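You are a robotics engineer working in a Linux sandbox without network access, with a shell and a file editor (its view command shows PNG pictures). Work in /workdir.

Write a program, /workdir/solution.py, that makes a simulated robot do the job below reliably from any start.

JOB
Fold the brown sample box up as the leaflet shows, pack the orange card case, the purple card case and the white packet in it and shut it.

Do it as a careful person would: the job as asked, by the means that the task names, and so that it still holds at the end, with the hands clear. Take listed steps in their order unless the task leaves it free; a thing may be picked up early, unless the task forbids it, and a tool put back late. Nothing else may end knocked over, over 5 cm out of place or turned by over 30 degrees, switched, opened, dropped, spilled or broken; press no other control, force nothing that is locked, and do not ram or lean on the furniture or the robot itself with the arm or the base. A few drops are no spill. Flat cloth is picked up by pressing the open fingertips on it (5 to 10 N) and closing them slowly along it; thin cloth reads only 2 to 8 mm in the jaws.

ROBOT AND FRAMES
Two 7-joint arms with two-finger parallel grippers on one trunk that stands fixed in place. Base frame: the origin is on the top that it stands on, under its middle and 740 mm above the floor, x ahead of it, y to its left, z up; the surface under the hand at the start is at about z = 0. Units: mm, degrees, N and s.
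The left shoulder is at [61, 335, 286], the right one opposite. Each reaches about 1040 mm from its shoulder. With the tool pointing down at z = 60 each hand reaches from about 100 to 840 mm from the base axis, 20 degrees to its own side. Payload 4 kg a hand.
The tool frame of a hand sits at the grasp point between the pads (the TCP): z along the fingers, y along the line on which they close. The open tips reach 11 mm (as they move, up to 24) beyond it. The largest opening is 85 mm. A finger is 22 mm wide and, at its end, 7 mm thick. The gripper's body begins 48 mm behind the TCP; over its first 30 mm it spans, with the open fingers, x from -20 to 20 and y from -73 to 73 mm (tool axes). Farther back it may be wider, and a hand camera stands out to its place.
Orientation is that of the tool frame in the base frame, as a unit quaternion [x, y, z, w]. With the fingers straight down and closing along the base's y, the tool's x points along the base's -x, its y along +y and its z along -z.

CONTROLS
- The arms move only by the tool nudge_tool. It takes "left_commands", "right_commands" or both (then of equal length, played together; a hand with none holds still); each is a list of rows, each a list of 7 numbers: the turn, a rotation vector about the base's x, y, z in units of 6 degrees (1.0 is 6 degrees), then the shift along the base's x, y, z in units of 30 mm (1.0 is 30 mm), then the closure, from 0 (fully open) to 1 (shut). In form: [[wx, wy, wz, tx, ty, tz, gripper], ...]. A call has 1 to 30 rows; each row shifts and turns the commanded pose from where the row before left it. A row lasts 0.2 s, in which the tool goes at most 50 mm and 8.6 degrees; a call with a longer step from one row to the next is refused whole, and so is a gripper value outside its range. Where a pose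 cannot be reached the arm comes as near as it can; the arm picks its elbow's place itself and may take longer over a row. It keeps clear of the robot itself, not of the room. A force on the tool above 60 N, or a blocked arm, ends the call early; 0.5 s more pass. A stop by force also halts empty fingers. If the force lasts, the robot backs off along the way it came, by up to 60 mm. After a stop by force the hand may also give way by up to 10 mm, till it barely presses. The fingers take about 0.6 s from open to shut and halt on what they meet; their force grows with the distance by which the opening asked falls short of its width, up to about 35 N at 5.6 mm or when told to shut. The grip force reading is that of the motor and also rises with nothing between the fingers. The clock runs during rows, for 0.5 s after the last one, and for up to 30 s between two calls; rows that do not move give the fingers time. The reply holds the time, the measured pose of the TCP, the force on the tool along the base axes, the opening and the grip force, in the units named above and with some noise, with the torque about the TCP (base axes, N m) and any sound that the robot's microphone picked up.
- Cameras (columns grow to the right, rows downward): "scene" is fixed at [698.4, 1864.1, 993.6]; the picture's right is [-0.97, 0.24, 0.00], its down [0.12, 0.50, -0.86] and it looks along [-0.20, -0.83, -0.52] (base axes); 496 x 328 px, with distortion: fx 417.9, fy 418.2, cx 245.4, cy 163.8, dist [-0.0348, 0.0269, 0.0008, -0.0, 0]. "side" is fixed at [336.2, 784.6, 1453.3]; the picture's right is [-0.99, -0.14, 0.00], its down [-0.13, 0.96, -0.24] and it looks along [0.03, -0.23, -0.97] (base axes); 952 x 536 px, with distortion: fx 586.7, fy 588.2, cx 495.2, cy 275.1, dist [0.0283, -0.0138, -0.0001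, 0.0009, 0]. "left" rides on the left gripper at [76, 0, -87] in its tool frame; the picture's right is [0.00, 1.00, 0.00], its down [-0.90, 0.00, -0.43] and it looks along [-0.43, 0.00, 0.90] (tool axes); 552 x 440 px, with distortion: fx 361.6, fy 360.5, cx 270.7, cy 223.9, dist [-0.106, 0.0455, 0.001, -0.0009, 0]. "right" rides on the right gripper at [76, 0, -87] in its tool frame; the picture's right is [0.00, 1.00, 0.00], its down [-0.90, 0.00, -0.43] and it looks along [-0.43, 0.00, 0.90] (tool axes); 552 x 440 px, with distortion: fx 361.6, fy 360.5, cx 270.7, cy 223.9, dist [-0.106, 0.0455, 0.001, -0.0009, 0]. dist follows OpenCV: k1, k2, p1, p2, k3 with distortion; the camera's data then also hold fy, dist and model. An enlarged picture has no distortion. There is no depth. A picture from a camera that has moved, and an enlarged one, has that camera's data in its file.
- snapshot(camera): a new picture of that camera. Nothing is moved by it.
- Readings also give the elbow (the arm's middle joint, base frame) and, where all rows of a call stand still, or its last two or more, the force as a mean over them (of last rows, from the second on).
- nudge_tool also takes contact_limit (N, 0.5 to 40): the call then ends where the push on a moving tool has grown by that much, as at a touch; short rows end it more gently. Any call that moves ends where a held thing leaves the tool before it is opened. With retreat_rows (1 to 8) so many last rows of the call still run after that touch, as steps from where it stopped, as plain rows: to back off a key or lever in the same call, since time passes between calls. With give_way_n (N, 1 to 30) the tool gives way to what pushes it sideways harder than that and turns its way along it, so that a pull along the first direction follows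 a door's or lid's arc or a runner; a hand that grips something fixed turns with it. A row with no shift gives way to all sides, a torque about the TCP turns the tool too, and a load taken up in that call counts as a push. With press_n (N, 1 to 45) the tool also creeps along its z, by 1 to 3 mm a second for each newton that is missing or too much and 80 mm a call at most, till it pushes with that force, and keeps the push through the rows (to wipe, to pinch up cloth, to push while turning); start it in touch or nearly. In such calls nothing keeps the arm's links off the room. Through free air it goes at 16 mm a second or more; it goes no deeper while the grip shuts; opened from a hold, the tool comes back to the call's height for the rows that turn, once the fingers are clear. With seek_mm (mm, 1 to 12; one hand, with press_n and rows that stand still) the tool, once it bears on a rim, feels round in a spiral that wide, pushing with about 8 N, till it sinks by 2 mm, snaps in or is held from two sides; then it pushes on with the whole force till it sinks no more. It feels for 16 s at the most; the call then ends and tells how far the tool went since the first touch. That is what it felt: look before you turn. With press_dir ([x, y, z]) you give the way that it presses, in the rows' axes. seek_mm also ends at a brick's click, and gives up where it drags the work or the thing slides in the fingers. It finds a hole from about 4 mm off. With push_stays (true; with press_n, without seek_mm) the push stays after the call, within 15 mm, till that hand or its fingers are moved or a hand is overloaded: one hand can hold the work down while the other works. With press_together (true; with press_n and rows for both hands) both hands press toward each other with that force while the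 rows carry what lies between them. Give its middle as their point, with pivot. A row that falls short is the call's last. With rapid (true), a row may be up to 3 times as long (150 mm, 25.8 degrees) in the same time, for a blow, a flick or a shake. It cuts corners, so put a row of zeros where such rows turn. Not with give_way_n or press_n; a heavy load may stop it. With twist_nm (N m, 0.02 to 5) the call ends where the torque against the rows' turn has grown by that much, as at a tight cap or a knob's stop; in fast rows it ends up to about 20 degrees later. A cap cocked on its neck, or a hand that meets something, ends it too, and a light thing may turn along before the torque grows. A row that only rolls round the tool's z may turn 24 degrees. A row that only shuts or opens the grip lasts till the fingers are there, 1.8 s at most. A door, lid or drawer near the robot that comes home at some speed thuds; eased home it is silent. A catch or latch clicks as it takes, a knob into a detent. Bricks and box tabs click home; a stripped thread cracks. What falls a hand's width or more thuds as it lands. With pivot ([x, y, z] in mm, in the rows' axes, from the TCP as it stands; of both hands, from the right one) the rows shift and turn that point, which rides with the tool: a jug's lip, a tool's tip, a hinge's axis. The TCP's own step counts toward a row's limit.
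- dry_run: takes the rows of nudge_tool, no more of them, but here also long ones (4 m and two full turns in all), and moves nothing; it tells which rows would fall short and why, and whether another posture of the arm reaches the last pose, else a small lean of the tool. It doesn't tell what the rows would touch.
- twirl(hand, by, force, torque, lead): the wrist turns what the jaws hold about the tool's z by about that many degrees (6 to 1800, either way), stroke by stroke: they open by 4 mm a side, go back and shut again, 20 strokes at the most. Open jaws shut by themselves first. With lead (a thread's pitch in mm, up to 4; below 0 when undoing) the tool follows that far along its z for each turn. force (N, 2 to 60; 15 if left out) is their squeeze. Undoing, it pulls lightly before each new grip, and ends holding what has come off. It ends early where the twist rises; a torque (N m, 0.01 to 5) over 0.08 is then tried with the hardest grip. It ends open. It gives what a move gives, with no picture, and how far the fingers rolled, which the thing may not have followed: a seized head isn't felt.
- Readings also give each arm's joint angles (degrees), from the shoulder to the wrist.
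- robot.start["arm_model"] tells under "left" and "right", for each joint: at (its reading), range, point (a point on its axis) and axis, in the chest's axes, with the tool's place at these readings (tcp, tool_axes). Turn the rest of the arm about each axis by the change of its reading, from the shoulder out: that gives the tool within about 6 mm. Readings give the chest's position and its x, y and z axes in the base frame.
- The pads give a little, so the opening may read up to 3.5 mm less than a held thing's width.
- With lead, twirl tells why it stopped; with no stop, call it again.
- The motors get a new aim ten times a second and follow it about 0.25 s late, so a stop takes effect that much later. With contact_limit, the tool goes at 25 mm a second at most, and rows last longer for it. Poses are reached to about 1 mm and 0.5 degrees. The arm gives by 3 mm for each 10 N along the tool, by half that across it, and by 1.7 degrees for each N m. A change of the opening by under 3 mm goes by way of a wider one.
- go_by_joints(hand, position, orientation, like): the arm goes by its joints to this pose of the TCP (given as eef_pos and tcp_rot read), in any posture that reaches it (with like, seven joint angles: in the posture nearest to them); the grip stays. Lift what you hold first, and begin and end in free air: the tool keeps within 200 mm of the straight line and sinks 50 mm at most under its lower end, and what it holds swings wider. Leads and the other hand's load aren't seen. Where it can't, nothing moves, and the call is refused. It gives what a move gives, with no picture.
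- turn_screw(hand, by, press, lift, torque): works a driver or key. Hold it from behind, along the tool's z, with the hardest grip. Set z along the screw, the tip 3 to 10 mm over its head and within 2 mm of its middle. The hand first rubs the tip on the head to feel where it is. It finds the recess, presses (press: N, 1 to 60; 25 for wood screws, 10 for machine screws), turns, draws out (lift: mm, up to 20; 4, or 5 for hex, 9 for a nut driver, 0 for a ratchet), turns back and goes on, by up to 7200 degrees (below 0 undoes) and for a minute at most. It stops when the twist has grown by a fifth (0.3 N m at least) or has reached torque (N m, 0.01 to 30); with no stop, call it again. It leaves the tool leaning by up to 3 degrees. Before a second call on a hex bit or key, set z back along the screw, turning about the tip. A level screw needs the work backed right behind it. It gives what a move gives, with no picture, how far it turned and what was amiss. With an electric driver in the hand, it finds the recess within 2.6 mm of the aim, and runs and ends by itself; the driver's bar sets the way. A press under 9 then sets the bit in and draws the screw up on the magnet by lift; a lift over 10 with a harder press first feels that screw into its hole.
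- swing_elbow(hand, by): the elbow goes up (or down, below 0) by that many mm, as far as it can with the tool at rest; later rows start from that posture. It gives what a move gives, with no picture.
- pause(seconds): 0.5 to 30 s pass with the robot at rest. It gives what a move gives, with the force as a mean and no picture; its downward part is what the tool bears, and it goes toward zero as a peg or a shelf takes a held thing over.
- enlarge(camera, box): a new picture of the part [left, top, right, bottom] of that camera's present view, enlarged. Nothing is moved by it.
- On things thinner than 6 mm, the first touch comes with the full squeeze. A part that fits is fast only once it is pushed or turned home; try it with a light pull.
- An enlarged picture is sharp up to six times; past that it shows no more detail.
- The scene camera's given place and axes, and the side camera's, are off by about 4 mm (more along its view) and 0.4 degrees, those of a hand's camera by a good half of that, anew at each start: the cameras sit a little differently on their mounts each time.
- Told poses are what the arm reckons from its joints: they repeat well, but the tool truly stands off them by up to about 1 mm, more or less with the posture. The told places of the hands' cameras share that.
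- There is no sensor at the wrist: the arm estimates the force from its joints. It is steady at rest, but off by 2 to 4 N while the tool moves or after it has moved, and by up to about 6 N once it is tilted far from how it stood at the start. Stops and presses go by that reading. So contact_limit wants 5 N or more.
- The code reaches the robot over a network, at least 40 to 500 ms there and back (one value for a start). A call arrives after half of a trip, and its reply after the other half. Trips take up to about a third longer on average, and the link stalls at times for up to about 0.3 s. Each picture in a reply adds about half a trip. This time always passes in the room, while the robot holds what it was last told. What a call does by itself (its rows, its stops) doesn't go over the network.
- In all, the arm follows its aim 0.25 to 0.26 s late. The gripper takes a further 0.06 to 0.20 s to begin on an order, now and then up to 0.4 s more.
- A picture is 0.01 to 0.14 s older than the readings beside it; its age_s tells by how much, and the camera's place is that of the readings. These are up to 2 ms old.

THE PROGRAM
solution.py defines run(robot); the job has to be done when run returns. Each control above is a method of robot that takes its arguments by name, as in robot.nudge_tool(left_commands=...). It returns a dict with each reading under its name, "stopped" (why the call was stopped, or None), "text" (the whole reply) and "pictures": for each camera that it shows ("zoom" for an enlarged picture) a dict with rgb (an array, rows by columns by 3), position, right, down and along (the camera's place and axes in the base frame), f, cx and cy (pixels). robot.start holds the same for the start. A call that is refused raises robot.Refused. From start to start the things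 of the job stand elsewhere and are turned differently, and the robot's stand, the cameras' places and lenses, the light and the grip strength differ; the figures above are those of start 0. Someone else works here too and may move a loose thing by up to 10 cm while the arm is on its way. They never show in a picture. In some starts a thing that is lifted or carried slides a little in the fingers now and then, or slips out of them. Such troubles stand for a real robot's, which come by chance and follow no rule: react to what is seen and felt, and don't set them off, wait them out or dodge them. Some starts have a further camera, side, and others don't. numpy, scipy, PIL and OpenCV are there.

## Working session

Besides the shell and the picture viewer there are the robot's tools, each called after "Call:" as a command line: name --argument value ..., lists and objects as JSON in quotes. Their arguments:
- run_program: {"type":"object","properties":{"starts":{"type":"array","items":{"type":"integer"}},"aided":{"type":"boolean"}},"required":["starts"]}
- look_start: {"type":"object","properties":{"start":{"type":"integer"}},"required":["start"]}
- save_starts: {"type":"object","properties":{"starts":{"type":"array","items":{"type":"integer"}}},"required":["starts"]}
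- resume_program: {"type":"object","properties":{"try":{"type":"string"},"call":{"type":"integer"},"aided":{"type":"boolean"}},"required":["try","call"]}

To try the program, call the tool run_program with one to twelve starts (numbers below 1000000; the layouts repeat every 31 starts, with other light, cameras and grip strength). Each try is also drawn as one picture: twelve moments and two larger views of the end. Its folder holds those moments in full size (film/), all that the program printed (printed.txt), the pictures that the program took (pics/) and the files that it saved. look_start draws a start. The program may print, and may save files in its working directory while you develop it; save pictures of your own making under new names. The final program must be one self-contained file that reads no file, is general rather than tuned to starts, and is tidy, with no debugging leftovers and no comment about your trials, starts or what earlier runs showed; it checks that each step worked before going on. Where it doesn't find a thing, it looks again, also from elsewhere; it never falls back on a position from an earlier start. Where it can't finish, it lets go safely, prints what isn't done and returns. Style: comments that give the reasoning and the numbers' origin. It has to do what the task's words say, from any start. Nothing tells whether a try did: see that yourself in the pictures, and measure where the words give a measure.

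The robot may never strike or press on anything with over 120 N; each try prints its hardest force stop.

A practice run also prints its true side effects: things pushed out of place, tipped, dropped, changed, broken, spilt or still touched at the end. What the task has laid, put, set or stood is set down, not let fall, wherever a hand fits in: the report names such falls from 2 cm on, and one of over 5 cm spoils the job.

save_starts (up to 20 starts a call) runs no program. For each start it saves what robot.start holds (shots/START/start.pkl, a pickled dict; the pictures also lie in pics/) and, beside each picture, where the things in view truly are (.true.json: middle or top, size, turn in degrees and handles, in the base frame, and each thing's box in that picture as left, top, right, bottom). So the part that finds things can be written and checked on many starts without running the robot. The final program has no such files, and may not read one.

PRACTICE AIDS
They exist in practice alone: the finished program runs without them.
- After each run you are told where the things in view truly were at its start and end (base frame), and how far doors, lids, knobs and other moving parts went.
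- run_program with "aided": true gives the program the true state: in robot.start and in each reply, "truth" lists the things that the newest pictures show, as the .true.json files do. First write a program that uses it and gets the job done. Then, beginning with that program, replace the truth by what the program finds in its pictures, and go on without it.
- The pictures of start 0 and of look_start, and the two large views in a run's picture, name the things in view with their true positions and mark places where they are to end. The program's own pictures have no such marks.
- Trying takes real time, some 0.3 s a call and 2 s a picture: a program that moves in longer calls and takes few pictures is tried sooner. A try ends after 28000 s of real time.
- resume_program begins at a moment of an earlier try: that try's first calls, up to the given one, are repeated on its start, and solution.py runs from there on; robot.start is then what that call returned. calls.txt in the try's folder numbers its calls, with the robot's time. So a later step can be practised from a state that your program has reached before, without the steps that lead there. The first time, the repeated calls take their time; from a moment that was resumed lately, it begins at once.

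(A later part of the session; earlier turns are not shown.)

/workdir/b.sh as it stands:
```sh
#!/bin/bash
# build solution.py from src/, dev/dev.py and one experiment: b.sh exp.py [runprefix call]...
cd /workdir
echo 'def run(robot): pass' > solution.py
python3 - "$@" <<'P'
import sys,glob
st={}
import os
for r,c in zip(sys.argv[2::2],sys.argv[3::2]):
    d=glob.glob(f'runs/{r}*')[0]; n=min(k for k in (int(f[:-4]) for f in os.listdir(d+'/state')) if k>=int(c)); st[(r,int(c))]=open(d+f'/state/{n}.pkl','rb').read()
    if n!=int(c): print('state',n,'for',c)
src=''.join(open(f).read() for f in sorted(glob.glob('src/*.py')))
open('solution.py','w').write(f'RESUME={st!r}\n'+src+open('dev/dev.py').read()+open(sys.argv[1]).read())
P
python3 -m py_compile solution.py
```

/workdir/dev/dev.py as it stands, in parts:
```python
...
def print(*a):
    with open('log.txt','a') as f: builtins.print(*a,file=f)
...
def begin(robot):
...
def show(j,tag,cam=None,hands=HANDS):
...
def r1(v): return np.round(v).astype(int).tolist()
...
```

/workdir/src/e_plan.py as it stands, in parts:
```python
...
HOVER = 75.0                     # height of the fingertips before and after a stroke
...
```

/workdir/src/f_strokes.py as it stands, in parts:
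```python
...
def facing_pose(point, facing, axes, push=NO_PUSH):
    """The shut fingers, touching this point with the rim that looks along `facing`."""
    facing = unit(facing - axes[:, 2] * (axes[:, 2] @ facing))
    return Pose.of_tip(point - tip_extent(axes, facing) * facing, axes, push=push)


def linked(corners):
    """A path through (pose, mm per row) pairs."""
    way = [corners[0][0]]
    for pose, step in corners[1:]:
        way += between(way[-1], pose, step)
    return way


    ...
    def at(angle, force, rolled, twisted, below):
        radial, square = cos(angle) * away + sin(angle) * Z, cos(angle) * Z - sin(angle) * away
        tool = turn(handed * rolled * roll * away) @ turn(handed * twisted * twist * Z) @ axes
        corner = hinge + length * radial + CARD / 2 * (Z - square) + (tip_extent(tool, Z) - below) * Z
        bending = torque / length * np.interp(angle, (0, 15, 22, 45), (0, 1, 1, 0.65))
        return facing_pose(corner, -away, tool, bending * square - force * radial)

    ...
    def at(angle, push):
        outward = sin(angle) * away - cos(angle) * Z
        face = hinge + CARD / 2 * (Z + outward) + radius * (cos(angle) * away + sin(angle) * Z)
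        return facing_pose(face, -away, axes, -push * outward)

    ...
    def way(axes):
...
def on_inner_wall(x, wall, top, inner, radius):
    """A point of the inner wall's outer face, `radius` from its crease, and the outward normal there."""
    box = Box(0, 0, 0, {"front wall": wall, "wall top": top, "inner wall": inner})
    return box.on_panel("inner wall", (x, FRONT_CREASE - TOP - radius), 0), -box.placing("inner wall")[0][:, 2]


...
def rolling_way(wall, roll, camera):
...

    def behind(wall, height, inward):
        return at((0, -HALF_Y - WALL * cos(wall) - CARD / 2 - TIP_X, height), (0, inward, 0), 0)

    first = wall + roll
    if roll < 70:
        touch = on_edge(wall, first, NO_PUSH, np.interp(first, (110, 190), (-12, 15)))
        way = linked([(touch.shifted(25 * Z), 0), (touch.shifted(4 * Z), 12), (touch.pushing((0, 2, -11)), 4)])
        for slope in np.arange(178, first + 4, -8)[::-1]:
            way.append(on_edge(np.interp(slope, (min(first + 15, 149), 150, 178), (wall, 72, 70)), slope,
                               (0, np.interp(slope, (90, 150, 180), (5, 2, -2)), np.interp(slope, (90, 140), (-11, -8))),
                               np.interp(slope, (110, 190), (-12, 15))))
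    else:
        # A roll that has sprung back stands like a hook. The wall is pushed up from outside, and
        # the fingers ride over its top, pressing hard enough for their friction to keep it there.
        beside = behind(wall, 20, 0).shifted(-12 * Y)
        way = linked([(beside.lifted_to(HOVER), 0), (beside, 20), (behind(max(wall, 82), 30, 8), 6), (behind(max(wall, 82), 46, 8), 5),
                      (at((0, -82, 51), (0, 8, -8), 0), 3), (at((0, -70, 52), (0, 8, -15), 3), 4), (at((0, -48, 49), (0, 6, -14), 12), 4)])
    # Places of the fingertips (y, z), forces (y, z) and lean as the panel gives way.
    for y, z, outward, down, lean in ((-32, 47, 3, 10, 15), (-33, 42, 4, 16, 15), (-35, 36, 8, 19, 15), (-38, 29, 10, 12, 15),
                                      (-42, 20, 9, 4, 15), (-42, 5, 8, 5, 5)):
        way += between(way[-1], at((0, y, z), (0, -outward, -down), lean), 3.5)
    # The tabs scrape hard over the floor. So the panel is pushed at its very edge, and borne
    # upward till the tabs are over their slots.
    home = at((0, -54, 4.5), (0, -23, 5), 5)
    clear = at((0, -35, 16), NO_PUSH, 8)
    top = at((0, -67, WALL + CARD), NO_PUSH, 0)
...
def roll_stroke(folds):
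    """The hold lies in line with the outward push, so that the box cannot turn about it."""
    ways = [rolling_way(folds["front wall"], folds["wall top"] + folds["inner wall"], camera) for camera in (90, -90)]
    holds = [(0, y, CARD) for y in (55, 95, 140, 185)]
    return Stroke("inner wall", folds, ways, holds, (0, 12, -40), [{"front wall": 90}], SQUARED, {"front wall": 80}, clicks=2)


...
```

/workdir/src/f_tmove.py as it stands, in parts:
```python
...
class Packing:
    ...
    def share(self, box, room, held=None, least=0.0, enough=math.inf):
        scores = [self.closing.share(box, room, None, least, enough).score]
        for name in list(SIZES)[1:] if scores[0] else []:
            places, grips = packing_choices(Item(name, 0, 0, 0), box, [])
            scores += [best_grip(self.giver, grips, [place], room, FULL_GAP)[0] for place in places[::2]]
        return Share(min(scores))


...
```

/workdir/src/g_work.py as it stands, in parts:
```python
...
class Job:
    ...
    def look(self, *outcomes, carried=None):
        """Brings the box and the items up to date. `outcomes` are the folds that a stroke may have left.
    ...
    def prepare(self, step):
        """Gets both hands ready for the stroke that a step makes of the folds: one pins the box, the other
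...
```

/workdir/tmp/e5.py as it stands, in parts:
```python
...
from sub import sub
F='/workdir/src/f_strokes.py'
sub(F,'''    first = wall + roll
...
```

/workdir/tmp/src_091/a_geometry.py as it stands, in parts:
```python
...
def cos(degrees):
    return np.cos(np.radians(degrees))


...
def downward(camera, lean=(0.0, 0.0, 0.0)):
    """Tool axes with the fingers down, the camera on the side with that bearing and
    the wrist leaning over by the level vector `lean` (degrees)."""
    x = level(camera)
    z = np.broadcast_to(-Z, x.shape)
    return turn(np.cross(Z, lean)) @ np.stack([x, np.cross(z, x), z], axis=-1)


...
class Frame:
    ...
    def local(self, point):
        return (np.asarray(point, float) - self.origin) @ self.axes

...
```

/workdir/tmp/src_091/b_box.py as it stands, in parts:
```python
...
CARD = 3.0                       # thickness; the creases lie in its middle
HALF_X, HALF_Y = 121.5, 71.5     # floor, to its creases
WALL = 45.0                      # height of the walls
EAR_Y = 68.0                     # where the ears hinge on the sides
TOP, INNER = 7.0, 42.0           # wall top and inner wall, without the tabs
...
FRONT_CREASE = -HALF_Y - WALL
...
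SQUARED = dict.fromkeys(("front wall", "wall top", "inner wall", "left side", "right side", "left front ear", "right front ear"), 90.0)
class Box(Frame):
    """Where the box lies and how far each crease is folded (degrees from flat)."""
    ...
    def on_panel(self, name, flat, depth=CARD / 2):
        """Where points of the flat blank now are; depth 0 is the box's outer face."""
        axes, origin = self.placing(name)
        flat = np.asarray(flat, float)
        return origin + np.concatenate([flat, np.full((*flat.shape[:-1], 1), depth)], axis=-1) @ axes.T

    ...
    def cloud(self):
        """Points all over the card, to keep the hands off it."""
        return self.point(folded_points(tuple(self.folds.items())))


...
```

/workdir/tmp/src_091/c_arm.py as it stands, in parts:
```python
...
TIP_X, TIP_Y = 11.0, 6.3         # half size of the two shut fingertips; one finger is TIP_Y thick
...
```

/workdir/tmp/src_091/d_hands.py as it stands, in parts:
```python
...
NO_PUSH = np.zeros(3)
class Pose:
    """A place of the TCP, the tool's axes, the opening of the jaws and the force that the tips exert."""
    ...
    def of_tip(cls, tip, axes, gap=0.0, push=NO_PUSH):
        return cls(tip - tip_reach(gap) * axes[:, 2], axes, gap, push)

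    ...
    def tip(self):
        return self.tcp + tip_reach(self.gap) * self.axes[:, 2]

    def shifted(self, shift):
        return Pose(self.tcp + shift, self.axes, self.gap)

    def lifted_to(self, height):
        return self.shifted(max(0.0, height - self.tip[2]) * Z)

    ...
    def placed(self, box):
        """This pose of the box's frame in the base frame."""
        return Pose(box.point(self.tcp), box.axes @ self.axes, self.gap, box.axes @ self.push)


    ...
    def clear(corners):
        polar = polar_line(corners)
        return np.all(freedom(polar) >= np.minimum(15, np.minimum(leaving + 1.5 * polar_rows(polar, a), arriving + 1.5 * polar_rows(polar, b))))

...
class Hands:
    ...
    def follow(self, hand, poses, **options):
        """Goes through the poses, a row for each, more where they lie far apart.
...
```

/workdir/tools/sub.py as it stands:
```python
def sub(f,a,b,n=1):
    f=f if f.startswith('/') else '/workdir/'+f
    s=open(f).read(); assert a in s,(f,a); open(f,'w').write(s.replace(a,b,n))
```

```bash
cd /workdir; cat dev/dev.py; cat l2.sh; cat tmp/c9.py tmp/c10.py tmp/c11.py
```

```text
# ---- development only
import builtins, os, pickle, time
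def print(*a):
    with open('log.txt','a') as f: builtins.print(*a,file=f)
SH={'left side':'LS','right side':'RS','left front ear':'LFE','right front ear':'RFE','left back ear':'LBE','right back ear':'RBE','front wall':'FW','wall top':'WT','inner wall':'IW','back wall':'BW','lid':'LID','left lid wing':'LW','right lid wing':'RW','lid flap':'FL'}
LAST={}; NCALL=[0]; JOB=[None]; PICT={}
_call=Hands.call
def call(self,name,**k):
    if name not in('snapshot','enlarge'): save_state()
    NCALL[0]+=1
    r=_call(self,name,**k)
    if name in('snapshot','enlarge'): PICT['truth']=r.get('truth',[])
    for l in r['text'].splitlines():
        if name!='swing_elbow' and any(w in l for w in('sound','heard','click','thud','short','stopped','leant','out of reach')): print('   TEXT',NCALL[0],l[:200])
    return r
Hands.call=call
def plain(o):
    if isinstance(o,(Pose,Frame,Room)) or type(o).__name__ in('Item','Share'): return {'__c':type(o).__name__,**{k:plain(v) for k,v in o.__dict__.items()}}
    if isinstance(o,dict): return {k:plain(v) for k,v in o.items()}
    if isinstance(o,(list,tuple)): return type(o)(plain(v) for v in o)
    return o
def save_state():
    j=JOB[0]
    if j is None: return
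    os.makedirs('state',exist_ok=True)
    d={k:plain(v) for k,v in j.__dict__.items() if k not in('hands','eyes','itinerary')}
    pickle.dump((NCALL[0],plain(j.hands.aim),{**d,"__eyes":eyes_state(j.eyes),"__lead":j.hands.lead,"__clicks":j.hands.clicks}),open('state/%d.pkl'%NCALL[0],'wb'))
_init=Job.__init__
def init(j,robot):
    _init(j,robot); JOB[0]=j
    pickle.dump({k:v for k,v in robot.start.items()},open('start.pkl','wb'))
Job.__init__=init
def begin(robot):
    if RESUME and len(robot.start.get('pictures') or {})<3:
        robot.start['pictures']={}
        for c in('scene','right','left','side'):
            try: robot.start['pictures'][c]=robot.snapshot(camera=c)['pictures'][c]
            except robot.Refused: pass
    j=Job(robot)
    if RESUME:
        def back(o):
            if isinstance(o,dict) and '__c' in o:
                x=object.__new__(globals()[o['__c']]); x.__dict__.update({k:back(v) for k,v in o.items() if k!='__c'}); return x
            if isinstance(o,dict): return {k:back(v) for k,v in o.items()}
            if isinstance(o,(list,tuple)): return type(o)(back(v) for v in o)
            return o
        key=min(RESUME,key=lambda k:sum(np.linalg.norm(pickle.loads(RESUME[k])[1][h]['tcp']-j.hands.aim[h].tcp) for h in HANDS)); j.key=key; print('resume',key)
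        NCALL[0],aim,d=pickle.loads(RESUME[key]); d.pop('key',0); j.hands.aim=back(aim); j.hands.lead=d.pop("__lead",j.hands.lead); j.hands.clicks=d.pop("__clicks",0)
        e=d.pop('__eyes',None)
        if e: j.eyes.cameras=Cameras(e['names'],e['errors'],e['doubt']); j.eyes.unsure=e['unsure']; j.eyes.tables=e['tables']
        j.__dict__.update(back(d))
    return j
def truth(j,cam=None):
    r=j.hands.call('snapshot',camera=cam) if cam else j.hands.reply
    return {t['name']:t for t in r.get('truth',[])}
def true_box(j,cam=None,old=None,T=None):
    T=T or truth(j,cam); b=T.get('brown sample box')
    if not b: return old
    folds=dict(old.folds) if old else {}
    folds.update({k:T['brown sample box '+k]['now'] for k in SH if 'brown sample box '+k in T})
    B=Box(*b['centre'][:2],b['yaw'],folds); A=[[0,0]];P=[b['centre'][:2]]
    PIV={'left side':(-121.5,0),'right side':(121.5,0),'front wall':(0,-71.5),'back wall':(0,71.5)}
    for k,q in PIV.items():
        if 'brown sample box '+k in T: A.append(q); P.append(T['brown sample box '+k]['pivot'][:2])
    if len(A)>2 and b['tilt']<3:
        A=np.array(A,float);P=np.array(P,float);a=A-A.mean(0);p=P-P.mean(0)
        yaw=math.degrees(math.atan2((a[:,0]*p[:,1]-a[:,1]*p[:,0]).sum(),(a*p).sum()))
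        yaw=b['yaw']+np.clip(wrap(yaw-b['yaw']),-.5,.5)
        B=Box(*(P.mean(0)-turn(yaw*Z)[:2,:2]@A.mean(0)),yaw,folds)
    B.tilt=b['tilt']
    if b['tilt']>=3 and 'brown sample box back wall' in T:
        p=T['brown sample box back wall']['pivot']; B=Box(*(np.array(p[:2])-turn(b['yaw']*Z)[:2,:2]@(0,71.5)),b['yaw'],folds); B.tilt=b['tilt']
    return B
def show(j,tag,cam=None,hands=HANDS):
    B=true_box(j,cam); H=j.hands
    o=f"[{NCALL[0]}] {tag}"+(f" t={H.reply['clock']:.0f}" if cam else '')
    if B:
        o+=(f" box {B.origin[:2].round(1).tolist()} y{B.yaw:.1f}" if cam else f" d{j.box.local(B.origin)[:2].round(1).tolist()} {wrap(B.yaw-j.box.yaw):.1f}")+(f" TILT{B.tilt}" if B.tilt else '')+' '+' '.join(f'{SH[k]}={v:.0f}' for k,v in B.folds.items() if (abs(v)>=1.5 if cam else abs(v-LAST.get(k,0))>=.7))
        LAST.update(B.folds)
    F=j.box
    for h in hands:
        m=H.measured(h)
        o+=f" | {h[0]} {F.local(m.tip).round(1).tolist()} f{(H.force(h)@F.axes).round().astype(int).tolist()}"+(f" g{m.gap:.1f}" if m.gap>.5 else '')
    print(o); save_state()
def brief(B): return f"box {B.origin[:2].round(1).tolist()} y{B.yaw:.1f} "+' '.join(f'{SH[k]}={v:.0f}' for k,v in B.folds.items() if k in SH and abs(v-LAST.get(k,0))>=2.5)
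_view=Eyes.view
def view(self,camera,picture):
    v=_view(self,camera,picture); r=self.hands.reply
    v.record=(camera,{**picture,'rgb':cv2.imencode('.png',np.asarray(picture['rgb'])[...,:3],[cv2.IMWRITE_PNG_COMPRESSION,1])[1]},{k:x for k,x in r.items() if k.startswith(HANDS)})
    v.truth=PICT.get('truth',self.hands.robot.start.get('truth',[]))
    return v
Eyes.view=view
def eyes_state(e): return dict(errors=e.cameras.errors,doubt=e.cameras.doubt,names=e.cameras.names,unsure=e.unsure,tables=e.tables)
def item_error(it,t):
    d=it.local(np.array([*t['centre'][:2],0]))
    return np.hypot(*d[:2]),wrap(2*(t['yaw']-it.yaw))/2
_see=Job.see
def see(j,views,names,outcomes=({},),anywhere=False):
    t0=time.process_time(); H=j.hands
    T={t['name']:t for v in views for t in v.truth}
    D=dict(views=[v.record for v in views],names=list(names),outcomes=outcomes,anywhere=anywhere,truth=T,eyes=copy.deepcopy(eyes_state(j.eyes)),
           prior=plain(dict(box=j.box,items=j.items,held=j.held,room=j.room,load=j.load)))
    was=dict(j.items); before=j.box
    missing=_see(j,views,names,outcomes,anywhere)
    B=true_box(j,None,j.box,T) if T else None
    D['after']=plain(dict(box=j.box,items=j.items,missing=missing)); D['true']=plain(B) if B is not j.box else None
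    os.makedirs('looks',exist_ok=True); pickle.dump(D,open('looks/%04d.pkl'%NCALL[0],'wb'))
    o=f"[{NCALL[0]}] look t={H.reply['clock']:.0f} d{before.local(j.box.origin)[:2].round(1).tolist()} {wrap(j.box.yaw-before.yaw):.1f} "+brief(j.box); LAST.update({k:v for k,v in j.box.folds.items() if abs(v-LAST.get(k,0))>=2.5})
    if anywhere: o+=' ANYWHERE'
    if missing: o+=f' MISSING {missing}'
    if D['true']:
        e=j.box.local(B.origin)[:2]; y=wrap(B.yaw-j.box.yaw)
        if np.hypot(*e)>1.5 or abs(y)>.6: o+=f' ERR{e.round(1).tolist()} {y:.1f}'
        o+=''.join(f' !{SH[k]}{j.box.folds[k]:.0f}/{v:.0f}' for k,v in B.folds.items() if k in SH and k not in("wall top","inner wall") and abs(v-j.box.folds[k])>7)
    for k,it in j.items.items():
        if k in was and moved(was[k],it,0)>4 and not packed(it,j.box): o+=f' {k[:3]}>{r1(it.origin[:2])}'
        if k in T:
            d,y=item_error(it,T[k])
            if d>2.5 or abs(y)>3: o+=f' !{k[:3]}{d:.0f}/{y:.0f}'
    if j.held: o+=' f'+str(r1(H.force(j.held[0])@j.box.axes))
    print(o+f' cpu {time.process_time()-t0:.0f}')
    return missing
Job.see=see
_check=Eyes.check_item
def check(e,views,item):
    r=_check(e,views,item); T={t['name']:t for v in views for t in v.truth}
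    print(f'   carried d{item.local(r.origin)[:2].round(1).tolist()} {wrap(r.yaw-item.yaw):.1f}'+(' UNSEEN' if r is item else '')+(' err %.1f %.1f'%item_error(r,T[item.name])+f" z{T[item.name]['foot_top_z'][0]-item.origin[2]:.1f} tilt{T[item.name]['tilt']}" if item.name in T else ''))
    pickle.dump(plain(item),open('looks/%04d.item'%NCALL[0],'wb'))
    return r
Eyes.check_item=check
def talk(cls,name,fmt,after=None):
    f=getattr(cls,name)
    def g(j,*a,**k):
        t=time.process_time()
        if fmt: print(f'[{NCALL[0]}] '+fmt(j,*a,**k))
        r=f(j,*a,**k)
        if after: print(f'[{NCALL[0]}] '+after(j,r,*a,**k)+f' cpu {time.process_time()-t:.0f}')
        return r
    setattr(cls,name,g)
def r1(v): return np.round(v).astype(int).tolist()
def _plan(r): u,p=r; return f'   plan {u.name} {p.score:.0f} worker {p.worker} cam {bearing(p.legs[0][0].axes[:,0]):.0f} hold {r1(p.hold.tip)} z{np.round(p.hold.axes[:,2],2).tolist()}'
talk(Job,'prepare',lambda j,u:f'== step {j.step}',lambda j,r,u:_plan(r))
talk(Job,'back_off',lambda j,h:f'   BACK OFF {h} {j.hands.reply["stopped"]} at {r1(j.box.local(j.hands.measured(h).tip))} f{r1(j.hands.force(h)@j.box.axes)}')
talk(Job,'slide',lambda j,s:f'-- slide to {r1(s.target.origin[:2])} y{s.target.yaw:.0f} by {s.hand} at {r1(s.grip.tip)}')
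talk(Job,'bring',lambda j,p,*a:f'-- carry {p.item.name} by {p.hand} s{p.score:.0f} from {r1(p.item.origin)} to {r1(p.target.origin)} y{p.target.yaw:.0f} z{np.round(p.grip.axes[:,2],2).tolist()}')
talk(Job,'make_way',lambda j,h,*a:f'   make way {h}' if a else f'   RETIRE {h}')
def trace(j,hand,way,n=2,start=0,end=None,cam='side'):
    H=j.hands; show(j,'ready',cam); way=[p.placed(j.box) for p in way][:end]
    if start: H.follow(hand,way[:start]); show(j,str(start),hands=[hand])
    for i in range(start,len(way),n):
        r=H.follow(hand,way[i:i+n]); p=way[i:i+n][-1]
        show(j,f"{i+n} aim {j.box.local(p.tip).round(1).tolist()} p{r1(p.push@j.box.axes)} lead {np.linalg.norm(H.lead[hand]):.0f} {(r or '')[:60]}",hands=[hand])
        if r: return r
def watchdog(limit):
    import threading,sys,traceback
    me=threading.get_ident()
    def bark():
        print('WATCHDOG',''.join(traceback.format_stack(sys._current_frames()[me])[-4:])); os._exit(3)
    t=threading.Timer(limit,bark); t.daemon=True; t.start()
real_run=run
def run(robot):
    import traceback
    watchdog(globals().get('LIMIT',900))
    try: main(robot)
    except Exception: print(traceback.format_exc()[-900:])
def fold_now(j,name): return truth(j).get('brown sample box '+name,{}).get('now',float('nan'))
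#!/bin/bash
# compact logs: l2.sh [runprefix] [lines]; looks that show nothing of note are left out
n=${1:-$(ls /workdir/runs | tail -1 | cut -d_ -f1)}
for d in /workdir/runs/${n}*; do echo "== $(basename $d)"; grep -v -E "make way|== |^ +[~^]+$" $d/log.txt | sed -E 's/ box \[[^]]*\] y[-0-9.]+//; s/ z\[[^]]*\]//; s/ d\[-?[01]\.[0-9], -?[01]\.[0-9]\] -?0\.[0-9]//; s/ cpu [0-2]$//; s/ card case//; s/ +/ /g; s/worker //; s/ t=[0-9]+//; s/ !(WT|IW)90\/[0-9]+//g; s/ look//' | grep -v -E '^\[[0-9]+\] ?( f\[[^]]*\])?$' | tail -${2:-200} | tr '\n' ';' | cut -c1-${3:-6000}; echo; tail -8 $d/printed.txt; done
import sys; sys.path.insert(0,'/workdir/tools')
from rp import *
import glob,re
for d in sorted(glob.glob('/workdir/runs/09[12]_*')):
    run=os.path.basename(d); L=open(d+'/log.txt').read().splitlines()
    for i,l in enumerate(L):
        if 'plan back wall' in l or ('plan' in l and '102,' in l.split('hold')[-1]):
            n=int(l[1:l.index(']')]); m=min(k for k in numbers(run) if k>n)
            D=pickle.load(open(f'{d}/looks/{m:04d}.pkl','rb')); T=D['true']['folds']; A=D['after']['box']['folds']; b=D['prior']['box']
            S=pickle.load(open(f'{d}/state/{n+1}.pkl','rb')) if os.path.exists(f'{d}/state/{n+1}.pkl') else None
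            B=mkbox(b); w=l.split('worker ')[1].split()[0]; p=back(S[1])[w]
            print(run[4:],n,l.split('plan')[1].replace('back wall ','')[:70],'| side',int(np.sign(B.local(p.tip)[0])),'z',(p.axes[:,2]@B.axes).round(2),'r%.0f'%np.linalg.norm((p.tip-SHOULDER[w])[:2]),'| true',[round(T[k],1) for k in('floor','back wall','lid')],'est',[round(A[k],1) for k in('back wall','lid')])
import sys; sys.path.insert(0,'/workdir/tools')
from rp import *
import glob,re
for d in sorted(glob.glob('/workdir/runs/09[12]_*')):
    run=os.path.basename(d); L=open(d+'/log.txt').read().splitlines(); o=run[4:]
    for i,l in enumerate(L):
        if 'plan back wall' in l or ('plan' in l and '102,' in l.split('hold')[-1]):
            n=int(l[1:l.index(']')]); m=min(k for k in numbers(run) if k>n)
            D0=pickle.load(open(f'{d}/looks/{n:04d}.pkl','rb')); T0=D0['true']['folds']; E=D0['after']['box']['folds']
            D=pickle.load(open(f'{d}/looks/{m:04d}.pkl','rb')); T=D['true']['folds']
            P=[x for x in L[:i] if 'plan' in x][-2:]
            print(o,'ears',[round(T0[k+' back ear']) for k in SIDES],'est',[round(E[k+' back ear']) for k in SIDES],'->',[round(float(T[k]),1) for k in('back wall','lid')],[re.search(r'worker \w+ cam -?\d+',x).group(0)[7:] for x in P]); break
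import sys; sys.path.insert(0,'/workdir/tools')
from rp import *
import glob,re
K=('front wall','wall top','inner wall','left side','right side','left front ear','right front ear')
for d in sorted(glob.glob('/workdir/runs/09[12]_*')):
    run=os.path.basename(d); L=open(d+'/log.txt').read().splitlines(); o=run[4:]; c=0
    for i,l in enumerate(L):
        if 'plan inner wall' in l or ('plan' in l and 'hold [0, ' in l and any('== inner wall' in x for x in L[max(0,i-6):i])):
            n=int(l[1:l.index(']')]); m=min(k for k in numbers(run) if k>n)
            D0=pickle.load(open(f'{d}/looks/{n:04d}.pkl','rb')); T0=D0['true']['folds']; E=D0['after']['box']['folds']
            D=pickle.load(open(f'{d}/looks/{m:04d}.pkl','rb')); T=D['true']['folds']; B=mkbox(D0['after']['box']); e=B.local(D0['true']['origin'])
            w=l.split('worker ')[1].split()[0]
            print(o,n,re.search(r'worker \w+ cam -?\d+',l).group(0)[7:],'r%.0f b%.0f'%(np.linalg.norm((B.point((0,-50,0))-SHOULDER[w])[:2]),wrap(bearing(B.point((0,-50,0))-SHOULDER[w])-B.yaw-90)),[round(T0[k]) for k in K],'est',[round(E[k]) for k in K[:3]],e[:2].round(1),'->',[round(T[k]) for k in K]); c+=1
            if c>2: break
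```

```bash
cd /workdir; cat > dev/t4.py <<'E'
LIMIT=1500
def steps(j,w,way,lo,hi,n=2):
    H=j.hands; H.follow(w,way[:lo]); hi=min(hi,len(way))
    for i in range(lo,hi,n):
        r=H.follow(w,way[i:min(i+n,hi)]); p=way[i:min(i+n,hi)][-1]
        show(j,f"{i+n} aim {j.box.local(p.tip).round().tolist()} p{r1(p.push@j.box.axes)} lead{np.linalg.norm(H.lead[w]):.0f} {r}",hands=[w])
    H.follow(w,way[hi:]); show(j,'done','side')
def main(robot):
    j=begin(robot); H=j.hands; Job.settle=lambda j,u:None
    u=roll_stroke(j.box.folds); plan=u.share(j.box,j.room,j.held); loc=plan.legs[0]; way=[p.placed(j.box) for p in loc]
    k=min(i for i,p in enumerate(loc) if p.tip[2]<5.1 and p.tip[1]<-41)
    print(plan.worker,len(way),k)
    w=plan.worker
    H.follow(w,way[:k+2]); show(j,'cut','side')
    p=loc[k]; clear=Pose.of_tip(np.array([0,-30,16.]),p.axes)
    H.follow(w,[q.placed(j.box) for q in linked([(loc[k+1],0),(clear,6),(clear.shifted(20*Y+20*Z),12),(clear.shifted(20*Y).lifted_to(90),20)])[1:]]); show(j,'done','side')
    j.look({k:u.folds[k] for k in SQUARED},SQUARED)
    u,plan=j.prepare(roll_stroke); way=[p.placed(j.box) for p in plan.legs[0]]; show(j,'ready','right')
    steps(j,plan.worker,way,5,75,3)
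    print('clicks',H.clicks)
E
./b.sh dev/t4.py 092_start113 224
```

```text
(no output)
```

Call:
resume_program --try "092_start113" --call 224 --aided true

```text
start 113: the program ran to its end; ended at 430 s after 53 calls; force stops 0; side effects: samples lid is still touched; picture: runs/097_start113/film.png
truly, at the start (base frame, mm): brown sample box middle [293.0, 392.0, 2.0], turned -141.0 degrees; orange card case middle [445.0, 657.0, 9.0], turned -14.0 degrees; brown sample box inside top [294.0, 390.0, 3.0], turned -141.0 degrees; purple card case middle [672.0, 292.0, 9.0], turned -179.0 degrees; white packet middle [621.0, 541.0, 10.0], turned -128.0 degrees; leaflet middle [495.0, -3.0, 133.0], turned -136.0 degrees; brown sample box right lid wing middle [305.0, 163.0, 2.0], turned to 0.0 degrees (shut 90.0, open 0.0); brown sample box lid flap middle [461.0, 183.0, 2.0], turned to 0.0 degrees (shut 90.0, open 0.0); brown sample box left side middle [405.0, 482.0, 2.0], turned to 0.0 degrees (shut 90.0, open 0.0); brown sample box lid middle [408.0, 249.0, 2.0], turned to -0.0 degrees (shut 90.0, open 0.0); brown sample box left front ear middle [344.0, 557.0, 2.0], turned to -0.0 degrees (shut 90.0, open 0.0); brown sample box left back ear middle [464.0, 409.0, 2.0], turned to 0.0 degrees (shut 90.0, open 0.0); brown sample box right back ear middle [240.0, 228.0, 2.0], turned to 0.0 degrees (shut 90.0, open 0.0); brown sample box back wall middle [352.0, 318.0, 2.0], turned to -0.0 degrees (shut 90.0, open 0.0); brown sample box left lid wing middle [514.0, 331.0, 2.0], turned to 0.0 degrees (shut 90.0, open 0.0); brown sample box front wall middle [234.0, 465.0, 2.0], turned to -0.0 degrees (shut 90.0, open 0.0)
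truly, at the end (base frame, mm): brown sample box middle [382.0, 290.0, 2.0], turned 19.0 degrees; orange card case middle [480.0, 752.0, 9.0], turned -13.0 degrees; brown sample box inside top [382.0, 292.0, 3.0], turned 19.0 degrees; purple card case middle [672.0, 292.0, 9.0], turned -179.0 degrees; white packet middle [690.0, 611.0, 10.0], turned -123.0 degrees; brown sample box lid middle [321.0, 463.0, 1.0], turned to 0.2 degrees (shut 90.0, open 0.0); brown sample box inner wall middle [407.0, 221.0, 63.0], turned to 40.1 degrees (shut 90.0, open 0.0); brown sample box wall top middle [413.0, 204.0, 45.0], turned to 35.3 degrees (shut 90.0, open 0.0); brown sample box front wall middle [410.0, 213.0, 22.0], turned to 63.9 degrees (shut 90.0, open 0.0); brown sample box lid flap middle [293.0, 543.0, 2.0], turned to 0.2 degrees (shut 90.0, open 0.0); brown sample box back wall middle [351.0, 379.0, 2.0], turned to -0.3 degrees (shut 90.0, open 0.0); brown sample box left front ear middle [315.0, 196.0, 26.0], turned to 95.1 degrees (shut 90.0, open 0.0); brown sample box right lid wing middle [447.0, 510.0, 2.0], turned to 0.5 degrees (shut 90.0, open 0.0); brown sample box right front ear middle [495.0, 257.0, 26.0], turned to 89.3 degrees (shut 90.0, open 0.0); brown sample box left lid wing middle [194.0, 421.0, 2.0], turned to 0.4 degrees (shut 90.0, open 0.0); brown sample box right back ear middle [479.0, 421.0, 23.0], turned to -27.4 degrees (shut 90.0, open 0.0)
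truly, parts that move: brown sample box right lid wing turns from 90 (shut) to 0 (open) degrees: 0 at the start, 0 to 0.5 on the way, 0.5 at the end; brown sample box lid flap turns from 90 (shut) to 0 (open) degrees: 0 at the start, 0 to 0.2 on the way, 0.2 at the end; brown sample box left side turns from 90 (shut) to 0 (open) degrees: 0 at the start, 0 to 90.1 on the way, 72.1 at the end; brown sample box lid turns from 90 (shut) to 0 (open) degrees: -0 at the start, -0 to 12.4 on the way, 0.2 at the end; brown sample box left front ear turns from 90 (shut) to 0 (open) degrees: -0 at the start, -0 to 163 on the way, 95.1 at the end; brown sample box left back ear turns from 90 (shut) to 0 (open) degrees: 0 at the start, -33.6 to 0 on the way, -33.6 at the end; brown sample box right back ear turns from 90 (shut) to 0 (open) degrees: 0 at the start, -32.6 to 0 on the way, -27.4 at the end; brown sample box back wall turns from 90 (shut) to 0 (open) degrees: -0 at the start, -16.3 to 2.5 on the way, -0.3 at the end
```

```bash
cd /workdir; d=$(ls -d runs/* | tail -1); echo $d; cat $d/log.txt | cut -c1-220
```

```text
runs/097_start113
resume ('092_start113', 224)
right 76 40
[227] cut t=368 box [380.6, 274.0] y18.2 FW=89 WT=78 IW=90 LS=90 LFE=90 RS=90 RFE=90 | l [-0.3, 185.2, 5.5] f[-2, -10, 42] | r [0.9, -43.2, 6.3] f[1, 10, 5]
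[229] done t=371 box [380.7, 274.0] y18.3 FW=49 WT=46 IW=50 LFE=83 RS=85 RFE=83 | l [-0.3, 185.2, 5.5] f[-1, -9, 42] | r [0.2, -10.5, 90.8] f[1, 0, -1]
[233] look t=371 d[-0.1, 0.2] -0.0 box [380.2, 273.9] y18.2 WT=31 IW=4 LS=85 LBE=-34 RBE=-33 f[-1, -9, 42] cpu 4
[233] == step 5
[239] look t=381 d[0.3, 0.3] 0.0 box [380.4, 274.3] y18.2 FW=52 WT=35 IW=61 f[-2, -11, 41] cpu 1
[245] look t=386 d[0.0, 0.2] -0.0 box [380.4, 274.5] y18.2  f[-2, -12, 42] cpu 1
[245]    plan inner wall 16 worker right cam 90 hold [0, 185, 6] z[-0.24, 0.0, -0.97] cpu 2
[246] ready t=386 box [380.7, 274.0] y18.3 FW=49 WT=46 IW=50 LFE=83 RFE=83 RBE=-33 | l [-0.4, 184.7, 5.5] f[-2, -12, 42] | r [0.0, -123.6, 75.3] f[0, -1, 0]
[248] 8 aim [0.0, -105.0, 26.0] p[0, 5, 0] lead4 None d[0.1, -0.5] 0.1 FW=65 LS=84 LFE=85 RS=84 RFE=85 RBE=0 | r [-0.9, -102.1, 27.9] f[1, -2, 0]
[249] 11 aim [-0.0, -90.0, 30.0] p[0, 8, 0] lead7 None d[0.1, -0.5] 0.1 FW=88 LFE=90 RFE=91 | r [-1.0, -85.1, 31.9] f[1, -2, 1]
[250] 14 aim [-0.0, -90.0, 42.0] p[0, 8, 0] lead7 None d[-0.4, -0.4] -0.2 TILT4 FW=84 BW=2 LID=2 LFE=89 RS=0 RFE=89 | r [-1.9, -83.8, 44.4] f[1, -1, 0]
[251] 17 aim [0.0, -87.0, 48.0] p[0, 8, -3] lead7 None d[-0.4, -0.4] -0.2 TILT6 LID=3 | r [-1.6, -82.4, 48.5] f[2, -2, 0]
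[252] 20 aim [-0.0, -82.0, 51.0] p[0, 8, -8] lead8 None d[-0.4, -0.4] -0.2 TILT5 FW=90 LFE=93 RFE=93 | r [-1.8, -79.7, 47.8] f[2, -5, 1]
[253] 23 aim [-0.0, -75.0, 52.0] p[0, 8, -12] lead11 None d[-0.4, -0.4] -0.2 TILT4 FW=91 LID=2 LFE=100 RFE=100 | r [-1.9, -79.6, 44.8] f[2, -12, 3]
[254] 26 aim [0.0, -67.0, 52.0] p[0, 8, -15] lead12 None d[-0.4, 2.8] -0.2 TILT3 FW=93 WT=43 IW=48 LID=1 LFE=123 RFE=123 | r [-2.1, -76.9, 41.6] f[-1, -20, 5]
[255] 29 aim [0.0, -57.0, 50.0] p[0, 7, -14] lead12 None d[0.8, 6.6] -0.2 TILT3 FW=96 WT=42 IW=47 LFE=151 RFE=149 | r [-0.9, -71.4, 41.9] f[-2, -24, 6]
[256] 32 aim [0.0, -48.0, 49.0] p[0, 6, -14] lead12 None d[3.3, 11.1] 0.5 TILT2 FW=97 WT=41 IW=46 BW=0 LS=81 LFE=158 RFE=150 | r [1.9, -67.9, 41.0] f[-2, -33, 9]
[257] 35 aim [-0.0, -41.0, 48.0] p[0, 2, -12] lead10 None d[4.7, 13.2] 0.9 TILT2 FW=99 WT=39 IW=45 BW=-2 LID=3 LS=79 LFE=161 | r [3.7, -64.8, 41.0] f[-4, -35, 9]
[258] 38 aim [-0.0, -34.0, 47.0] p[0, -2, -11] lead10 None d[6.0, 14.7] 1.1 TILT1 FW=102 WT=36 IW=42 BW=-6 LID=6 LS=75 LFE=162 | r [5.4, -61.8, 40.8] f[-4, -37, 8]
[259] 41 aim [-0.0, -33.0, 44.0] p[0, -4, -14] lead14 None d[5.9, 14.9] 0.8 TILT3 FW=106 WT=35 IW=41 BW=-11 LID=9 LS=69 RFE=153 | r [5.4, -60.3, 34.4] f[-1, -33, 9]
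[260] 44 aim [0.0, -34.0, 38.0] p[0, -7, -18] lead19 None d[6.2, 15.8] 0.8 TILT4 FW=109 BW=-15 LID=11 LS=65 LFE=162 RFE=156 | r [5.4, -58.9, 33.7] f[-2, -26, 20]
[261] 47 aim [-0.0, -36.0, 32.0] p[0, -9, -16] lead18 None d[5.2, 16.1] 0.8 TILT4 FW=110 BW=-16 LID=12 LS=64 | r [5.5, -58.4, 33.5] f[-3, -23, 22]
[262] 50 aim [-0.0, -39.0, 27.0] p[0, -10, -10] lead15 None d[5.2, 16.1] 0.8 TILT4  | r [5.8, -59.2, 30.7] f[-3, -20, 20]
[263] 53 aim [-0.0, -41.0, 22.0] p[0, -9, -6] lead11 None d[5.2, 16.1] 0.8 TILT4  | r [6.4, -60.0, 28.3] f[-2, -19, 19]
[264] 56 aim [-0.0, -42.0, 14.0] p[0, -9, -4] lead10 None d[5.2, 16.1] 0.8 TILT4 LFE=159 | r [8.0, -61.8, 21.6] f[-2, -20, 20]
[265] 59 aim [-0.0, -42.0, 5.0] p[0, -8, -5] lead10 None d[5.2, 16.1] 0.8 TILT4 FW=109 LS=0 LFE=155 RS=61 RFE=153 | r [9.0, -63.8, 13.0] f[0, -22, 22]
[266] 62 aim [-0.0, -47.0, 5.0] p[0, -14, -1] lead14 None d[5.9, 14.9] 1.2 TILT1 FW=100 BW=-6 LID=5 LFE=138 RS=69 RFE=138 | r [8.6, -67.2, 8.1] f[2, -12, 10]
[267] 65 aim [-0.0, -52.0, 5.0] p[0, -21, 4] lead18 None d[6.0, 14.7] 1.1 TILT1 FW=98 BW=-4 LID=3 LS=72 LFE=130 RS=0 RFE=130 | r [6.4, -68.7, 5.5] f[1, -1, 2]
[268] 68 aim [-0.0, -54.0, 4.0] p[0, -23, 5] lead20 None d[6.2, 14.6] 1.1 TILT1 FW=93 LFE=116 RFE=116 | r [5.9, -73.8, 4.1] f[0, 0, 0]
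[269] 71 aim [-0.0, -54.0, 4.0] p[0, -6, 0] lead5 None d[6.1, 14.3] 1.0 TILT1 FW=100 WT=35 BW=-3 LID=2 LS=74 LFE=144 RFE=143 | r [5.9, -68.3, 3.7] f[2, -12, 1]
[270] 74 aim [-0.0, -45.0, 10.0] p[0, 0, -1] lead1 None d[6.1, 14.3] 1.0 FW=102 LID=4 LS=73 LFE=154 RFE=153 | r [5.7, -68.2, 7.5] f[-2, -31, 4]
[271] 77 aim [-0.0, -40.0, 13.0] p[0, 0, 0] lead0 None d[6.4, 14.6] 1.3 TILT1 FW=103 BW=-4 LID=5 LS=72 RFE=153 | r [6.2, -67.9, 9.9] f[-4, -36, 3]
[273] done t=430 box [382.0, 289.7] y19.5 FW=64 WT=35 IW=40 LFE=95 RFE=89 RBE=-27 | l [1.7, 198.1, 5.4] f[-1, 17, 40] | r [-0.1, -66.9, 85.5] f[0, 0, 0]
clicks 0
```

```bash
cd /workdir; sed -n 1,60p src/b_box.py | cut -c1-170; cat > tmp/g1.py <<'E'
import glob
exec(''.join(open(f).read() for f in sorted(glob.glob('/workdir/src/*.py'))))
print(TIP_X)
for wall,top,inner in ((49,46,50),(50,55,60),(55,52,58),(55,56,62),(60,54,58),(65,53,57),(70,52,56),(70,95,13),(75,52,56),(80,52,56)):
    b=Box(0,0,0,{"front wall":wall,"wall top":top,"inner wall":inner})
    print(wall,top,inner,wall+top+inner,[b.on_panel("inner wall",(0,FRONT_CREASE-TOP-r),0)[1:].round().tolist() for r in (0,INNER/2,INNER)])
b=Box(0,0,0,{"left side":85,"left front ear":83}); print(b.cloud().shape, b.on_panel("left front ear",[(164.7,-EAR_Y-5),(164.7,-EAR_Y-34)],0))
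E
python3 tmp/g1.py; grep -n "inner wall" runs/092_start113/log.txt | head; sed -n '/plan inner wall/,$p' runs/092_start113/log.txt | cut -c1-200 | head -30
```

```text
# ---------------------------------------------------------------- the box

# The box's own frame: origin on the table under the middle of the floor, x along its
# width, y toward the lid. All sizes are measured on pictures of the flat blank.
CARD = 3.0                       # thickness; the creases lie in its middle
HALF_X, HALF_Y = 121.5, 71.5     # floor, to its creases
WALL = 45.0                      # height of the walls
EAR_Y = 68.0                     # where the ears hinge on the sides
TOP, INNER = 7.0, 42.0           # wall top and inner wall, without the tabs
LID_X, LID = 117.0, 133.0        # half width and depth of the lid
FLAP = 37.0                      # lid flap and lid wings
FRONT_CREASE = -HALF_Y - WALL
LID_CREASE = HALF_Y + WALL
FLAP_CREASE = LID_CREASE + LID
SIDES = {"left": -1, "right": 1}
SLOTS = [[(s * 49, -66.8), (s * 85.6, -66.8), (s * 85.6, -62.3), (s * 49, -62.3)] for s in (-1, 1)]


def both_halves(half):
    return half + [(-x, y) for x, y in reversed(half)]


def make_panels():
    """name: (panel it hangs on, point of the crease, direction away from the crease, outline)"""
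    panels = {
        "floor": (None, (0, HALF_Y), -Y, both_halves([(122.5, -71.5), (122.5, 71.5)])),
        "front wall": ("floor", (0, -HALF_Y), -Y, both_halves([(122.5, -71.5), (122.5, -117)])),
        "wall top": ("front wall", (0, FRONT_CREASE), -Y, both_halves([(118.7, -116.5), (118.3, -123.5)])),
        "inner wall": ("wall top", (0, FRONT_CREASE - TOP), -Y, both_halves(
            [(118.3, -123.5), (116, -166), (84.6, -166), (82.7, -169), (52, -169), (49.6, -166)])),
        "back wall": ("floor", (0, HALF_Y), Y, both_halves([(122, 71.5), (122, 117.5)])),
        "lid": ("back wall", (0, LID_CREASE), Y, both_halves([(117.6, 116.5), (117.6, 250.5)])),
        "lid flap": ("lid", (0, FLAP_CREASE), Y, both_halves([(112, 249.5), (100.5, 286.7)])),
    }
    for side, s in SIDES.items():
        def mirrored(outline):
            return [(s * x, y) for x, y in outline]
        panels[side + " side"] = ("floor", (s * HALF_X, 0), s * X, mirrored(
            [(121.5, -68.8), (166.5, -68.8), (166.5, 68.8), (121.5, 68.8)]))
        panels[side + " front ear"] = (side + " side", (0, -EAR_Y), -Y, mirrored(
            [(124.8, -68), (164.7, -68), (164.7, -107), (155, -126.3), (124.8, -126.3)]))
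        panels[side + " back ear"] = (side + " side", (0, EAR_Y), Y, mirrored(
            [(124.8, 68), (164.7, 68), (164.7, 101.2), (154.8, 121), (124.8, 121)]))
        panels[side + " lid wing"] = ("lid", (s * LID_X, 0), s * X, mirrored(
            [(117, 123.6), (124.8, 125.1), (132.1, 130), (139.7, 138.4), (147.1, 150.3),
             (154.2, 164.3), (154.2, 229), (117, 243.5)]))
    return panels


PANELS = make_panels()


def hangs_on(name, crease):
    """Whether a panel moves with that panel's crease."""
    return name is not None and (name == crease or hangs_on(PANELS[name][0], crease))


HANGS_ON = np.array([[hangs_on(name, crease) for crease in PANELS] for name in PANELS])
# Once the inner wall is rolled in, it holds all of these square.
11.0
49 46 50 145 [[-101.0, 44.0], [-84.0, 56.0], [-67.0, 68.0]]
50 55 60 165 [[-99.0, 44.0], [-79.0, 50.0], [-58.0, 55.0]]
55 52 58 165 [[-96.0, 47.0], [-75.0, 52.0], [-55.0, 57.0]]
55 56 62 173 [[-95.0, 46.0], [-74.0, 49.0], [-53.0, 52.0]]
60 54 58 172 [[-91.0, 48.0], [-71.0, 51.0], [-50.0, 54.0]]
65 53 57 175 [[-87.0, 50.0], [-66.0, 52.0], [-46.0, 54.0]]
70 52 56 178 [[-83.0, 51.0], [-62.0, 52.0], [-41.0, 53.0]]
70 95 13 178 [[-80.0, 47.0], [-59.0, 48.0], [-38.0, 49.0]]
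75 52 56 183 [[-79.0, 52.0], [-58.0, 51.0], [-37.0, 50.0]]
80 52 56 188 [[-74.0, 53.0], [-54.0, 50.0], [-33.0, 47.0]]
(455, 3) [[ -91.79428875  -70.09816594 -283.19432453]
 [ -63.11998154  -73.6323769  -280.68564771]]
51:[224]    plan inner wall 15 worker right cam 90 hold [0, 185, 6] z[-0.24, 0.0, -0.97] cpu 2
55:[237]    plan inner wall 16 worker right cam 90 hold [0, 185, 6] z[-0.24, 0.0, -0.97] cpu 0
59:[250]    plan inner wall 10 worker right cam 90 hold [0, 185, 6] z[-0.24, 0.0, -0.97] cpu 1
63:[263]    plan inner wall 10 worker right cam 90 hold [0, 185, 6] z[-0.24, 0.0, -0.97] cpu 1
67:[276]    plan inner wall 9 worker right cam 90 hold [0, 185, 6] z[-0.24, 0.0, -0.97] cpu 1
69:Starting afresh, since the inner wall would not fold.
78:[305]    plan inner wall 7 worker right cam 90 hold [0, 140, 6] z[-0.17, -0.17, -0.97] cpu 2
82:[318]    plan inner wall 9 worker right cam 90 hold [0, 140, 6] z[-0.17, -0.17, -0.97] cpu 1
90:[358]    plan inner wall 25 worker right cam 90 hold [0, 140, 6] z[-0.33, -0.33, -0.88] cpu 3
94:[371]    plan inner wall 32 worker right cam 90 hold [0, 140, 6] z[-0.33, -0.33, -0.88] cpu 0
[224]    plan inner wall 15 worker right cam 90 hold [0, 185, 6] z[-0.24, 0.0, -0.97] cpu 2
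[231] look t=374 d[-0.0, -0.0] -0.0 box [380.4, 273.7] y18.2 WT=50 IW=58 LS=84 LFE=90 RFE=90 f[-1, -12, 41] cpu 4
[231] == step 5
[237] look t=381 d[0.1, 0.2] -0.0 box [380.4, 273.9] y18.2  f[0, -11, 40] cpu 0
[237]    plan inner wall 16 worker right cam 90 hold [0, 185, 6] z[-0.24, 0.0, -0.97] cpu 0
[244] look t=399 d[0.1, 0.3] 0.0 box [380.4, 274.1] y18.2 FW=39 IW=61 LFE=80 RFE=82 f[-1, -11, 42] cpu 3
[244] == step 5
[250] look t=406 d[-0.0, 0.2] 0.0 box [380.3, 274.3] y18.2  f[-2, -10, 41] cpu 0
[250]    plan inner wall 10 worker right cam 90 hold [0, 185, 6] z[-0.24, 0.0, -0.97] cpu 1
[257] look t=424 d[0.0, 0.3] -0.0 box [380.2, 274.6] y18.2  f[0, -9, 42] cpu 3
[257] == step 5
[263] look t=432 d[0.0, 0.2] 0.0 box [380.2, 274.8] y18.2  f[-1, -9, 43] cpu 0
[263]    plan inner wall 10 worker right cam 90 hold [0, 185, 6] z[-0.24, 0.0, -0.97] cpu 1
[270] look t=450 d[0.1, 0.2] 0.0 box [380.1, 275.0] y18.2  f[1, -9, 42] cpu 3
[270] == step 5
[276] look t=457 d[-0.0, 0.1] 0.0 box [380.1, 275.1] y18.2  f[0, -8, 42] cpu 1
[276]    plan inner wall 9 worker right cam 90 hold [0, 185, 6] z[-0.24, 0.0, -0.97] cpu 1
[283] look t=476 d[-0.0, 0.1] -0.0 box [380.1, 275.2] y18.2  f[-3, -9, 41] cpu 3
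Starting afresh, since the inner wall would not fold.
[286]    RETIRE left
[287]    RETIRE right
[288]    RETIRE left
[289]    RETIRE right
[294] look t=493 d[-0.1, -0.0] 0.0 box [379.9, 275.1] y18.3  cpu 0
[294] == step 5
[300] look t=501 d[-0.1, 0.0] -0.0 box [379.9, 275.1] y18.2  cpu 0
[305] look t=506 d[0.0, 0.1] -0.0 box [379.9, 275.2] y18.2  f[-2, -10, 40] cpu 1
[305]    plan inner wall 7 worker right cam 90 hold [0, 140, 6] z[-0.17, -0.17, -0.97] cpu 2
[312] look t=525 d[-0.0, 0.2] -0.0 box [379.8, 275.3] y18.2  f[-1, -9, 41] cpu 4
[312] == step 5
```

```bash
cd /workdir; cat > tmp/e1.py <<'E'
import sys; sys.path.insert(0,'/workdir/tools')
from sub import sub
f='/workdir/src/f_strokes.py'
sub(f,'''    def behind(wall, height, inward):
        return at((0, -HALF_Y - WALL * cos(wall) - CARD / 2 - TIP_X, height), (0, inward, 0), 0)

    first = wall + roll
    if roll < 70:
''','''    def dragging(spot, push):
        return facing_pose(np.array(spot, float), Y, downward(camera, -10 * Y), push)

    first = wall + roll
    if wall > 75:                        # rolled in already, but not home
        way = [at((0, -28, HOVER), NO_PUSH, 15)]
    elif roll < 70:
''')
s=open(f).read()
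a=s.index("        # A roll that has sprung back stands like a hook."); b=s.index("    # Places of the fingertips (y, z)")
s=s[:a]+'''        # A roll that has sprung back stands like a hook, with its edge short of the ears. The rim
        # of the fingers meets the sloping panel near its crease and drags it in over them.
        touch = dragging(on_inner_wall(0, wall, roll / 2, roll / 2, 14)[0], NO_PUSH)
        beside = touch.shifted(-10 * Y)
        way = linked([(beside.lifted_to(HOVER), 0), (beside, 12), (touch, 5), (dragging((0, -68, 52), (0, 4, -3)), 4),
                      (dragging((0, -48, 50), (0, 5, -7)), 4), (at((0, -38, 49), (0, 3, -8), 8), 4)])
'''+s[b:]
open(f,'w').write(s)
E
python3 tmp/e1.py; sed -i 's/steps(j,plan.worker,way,5,75,3)/steps(j,plan.worker,way,4,56,3)/' dev/t4.py; ./b.sh dev/t4.py 092_start113 224
```

```text
(no output)
```

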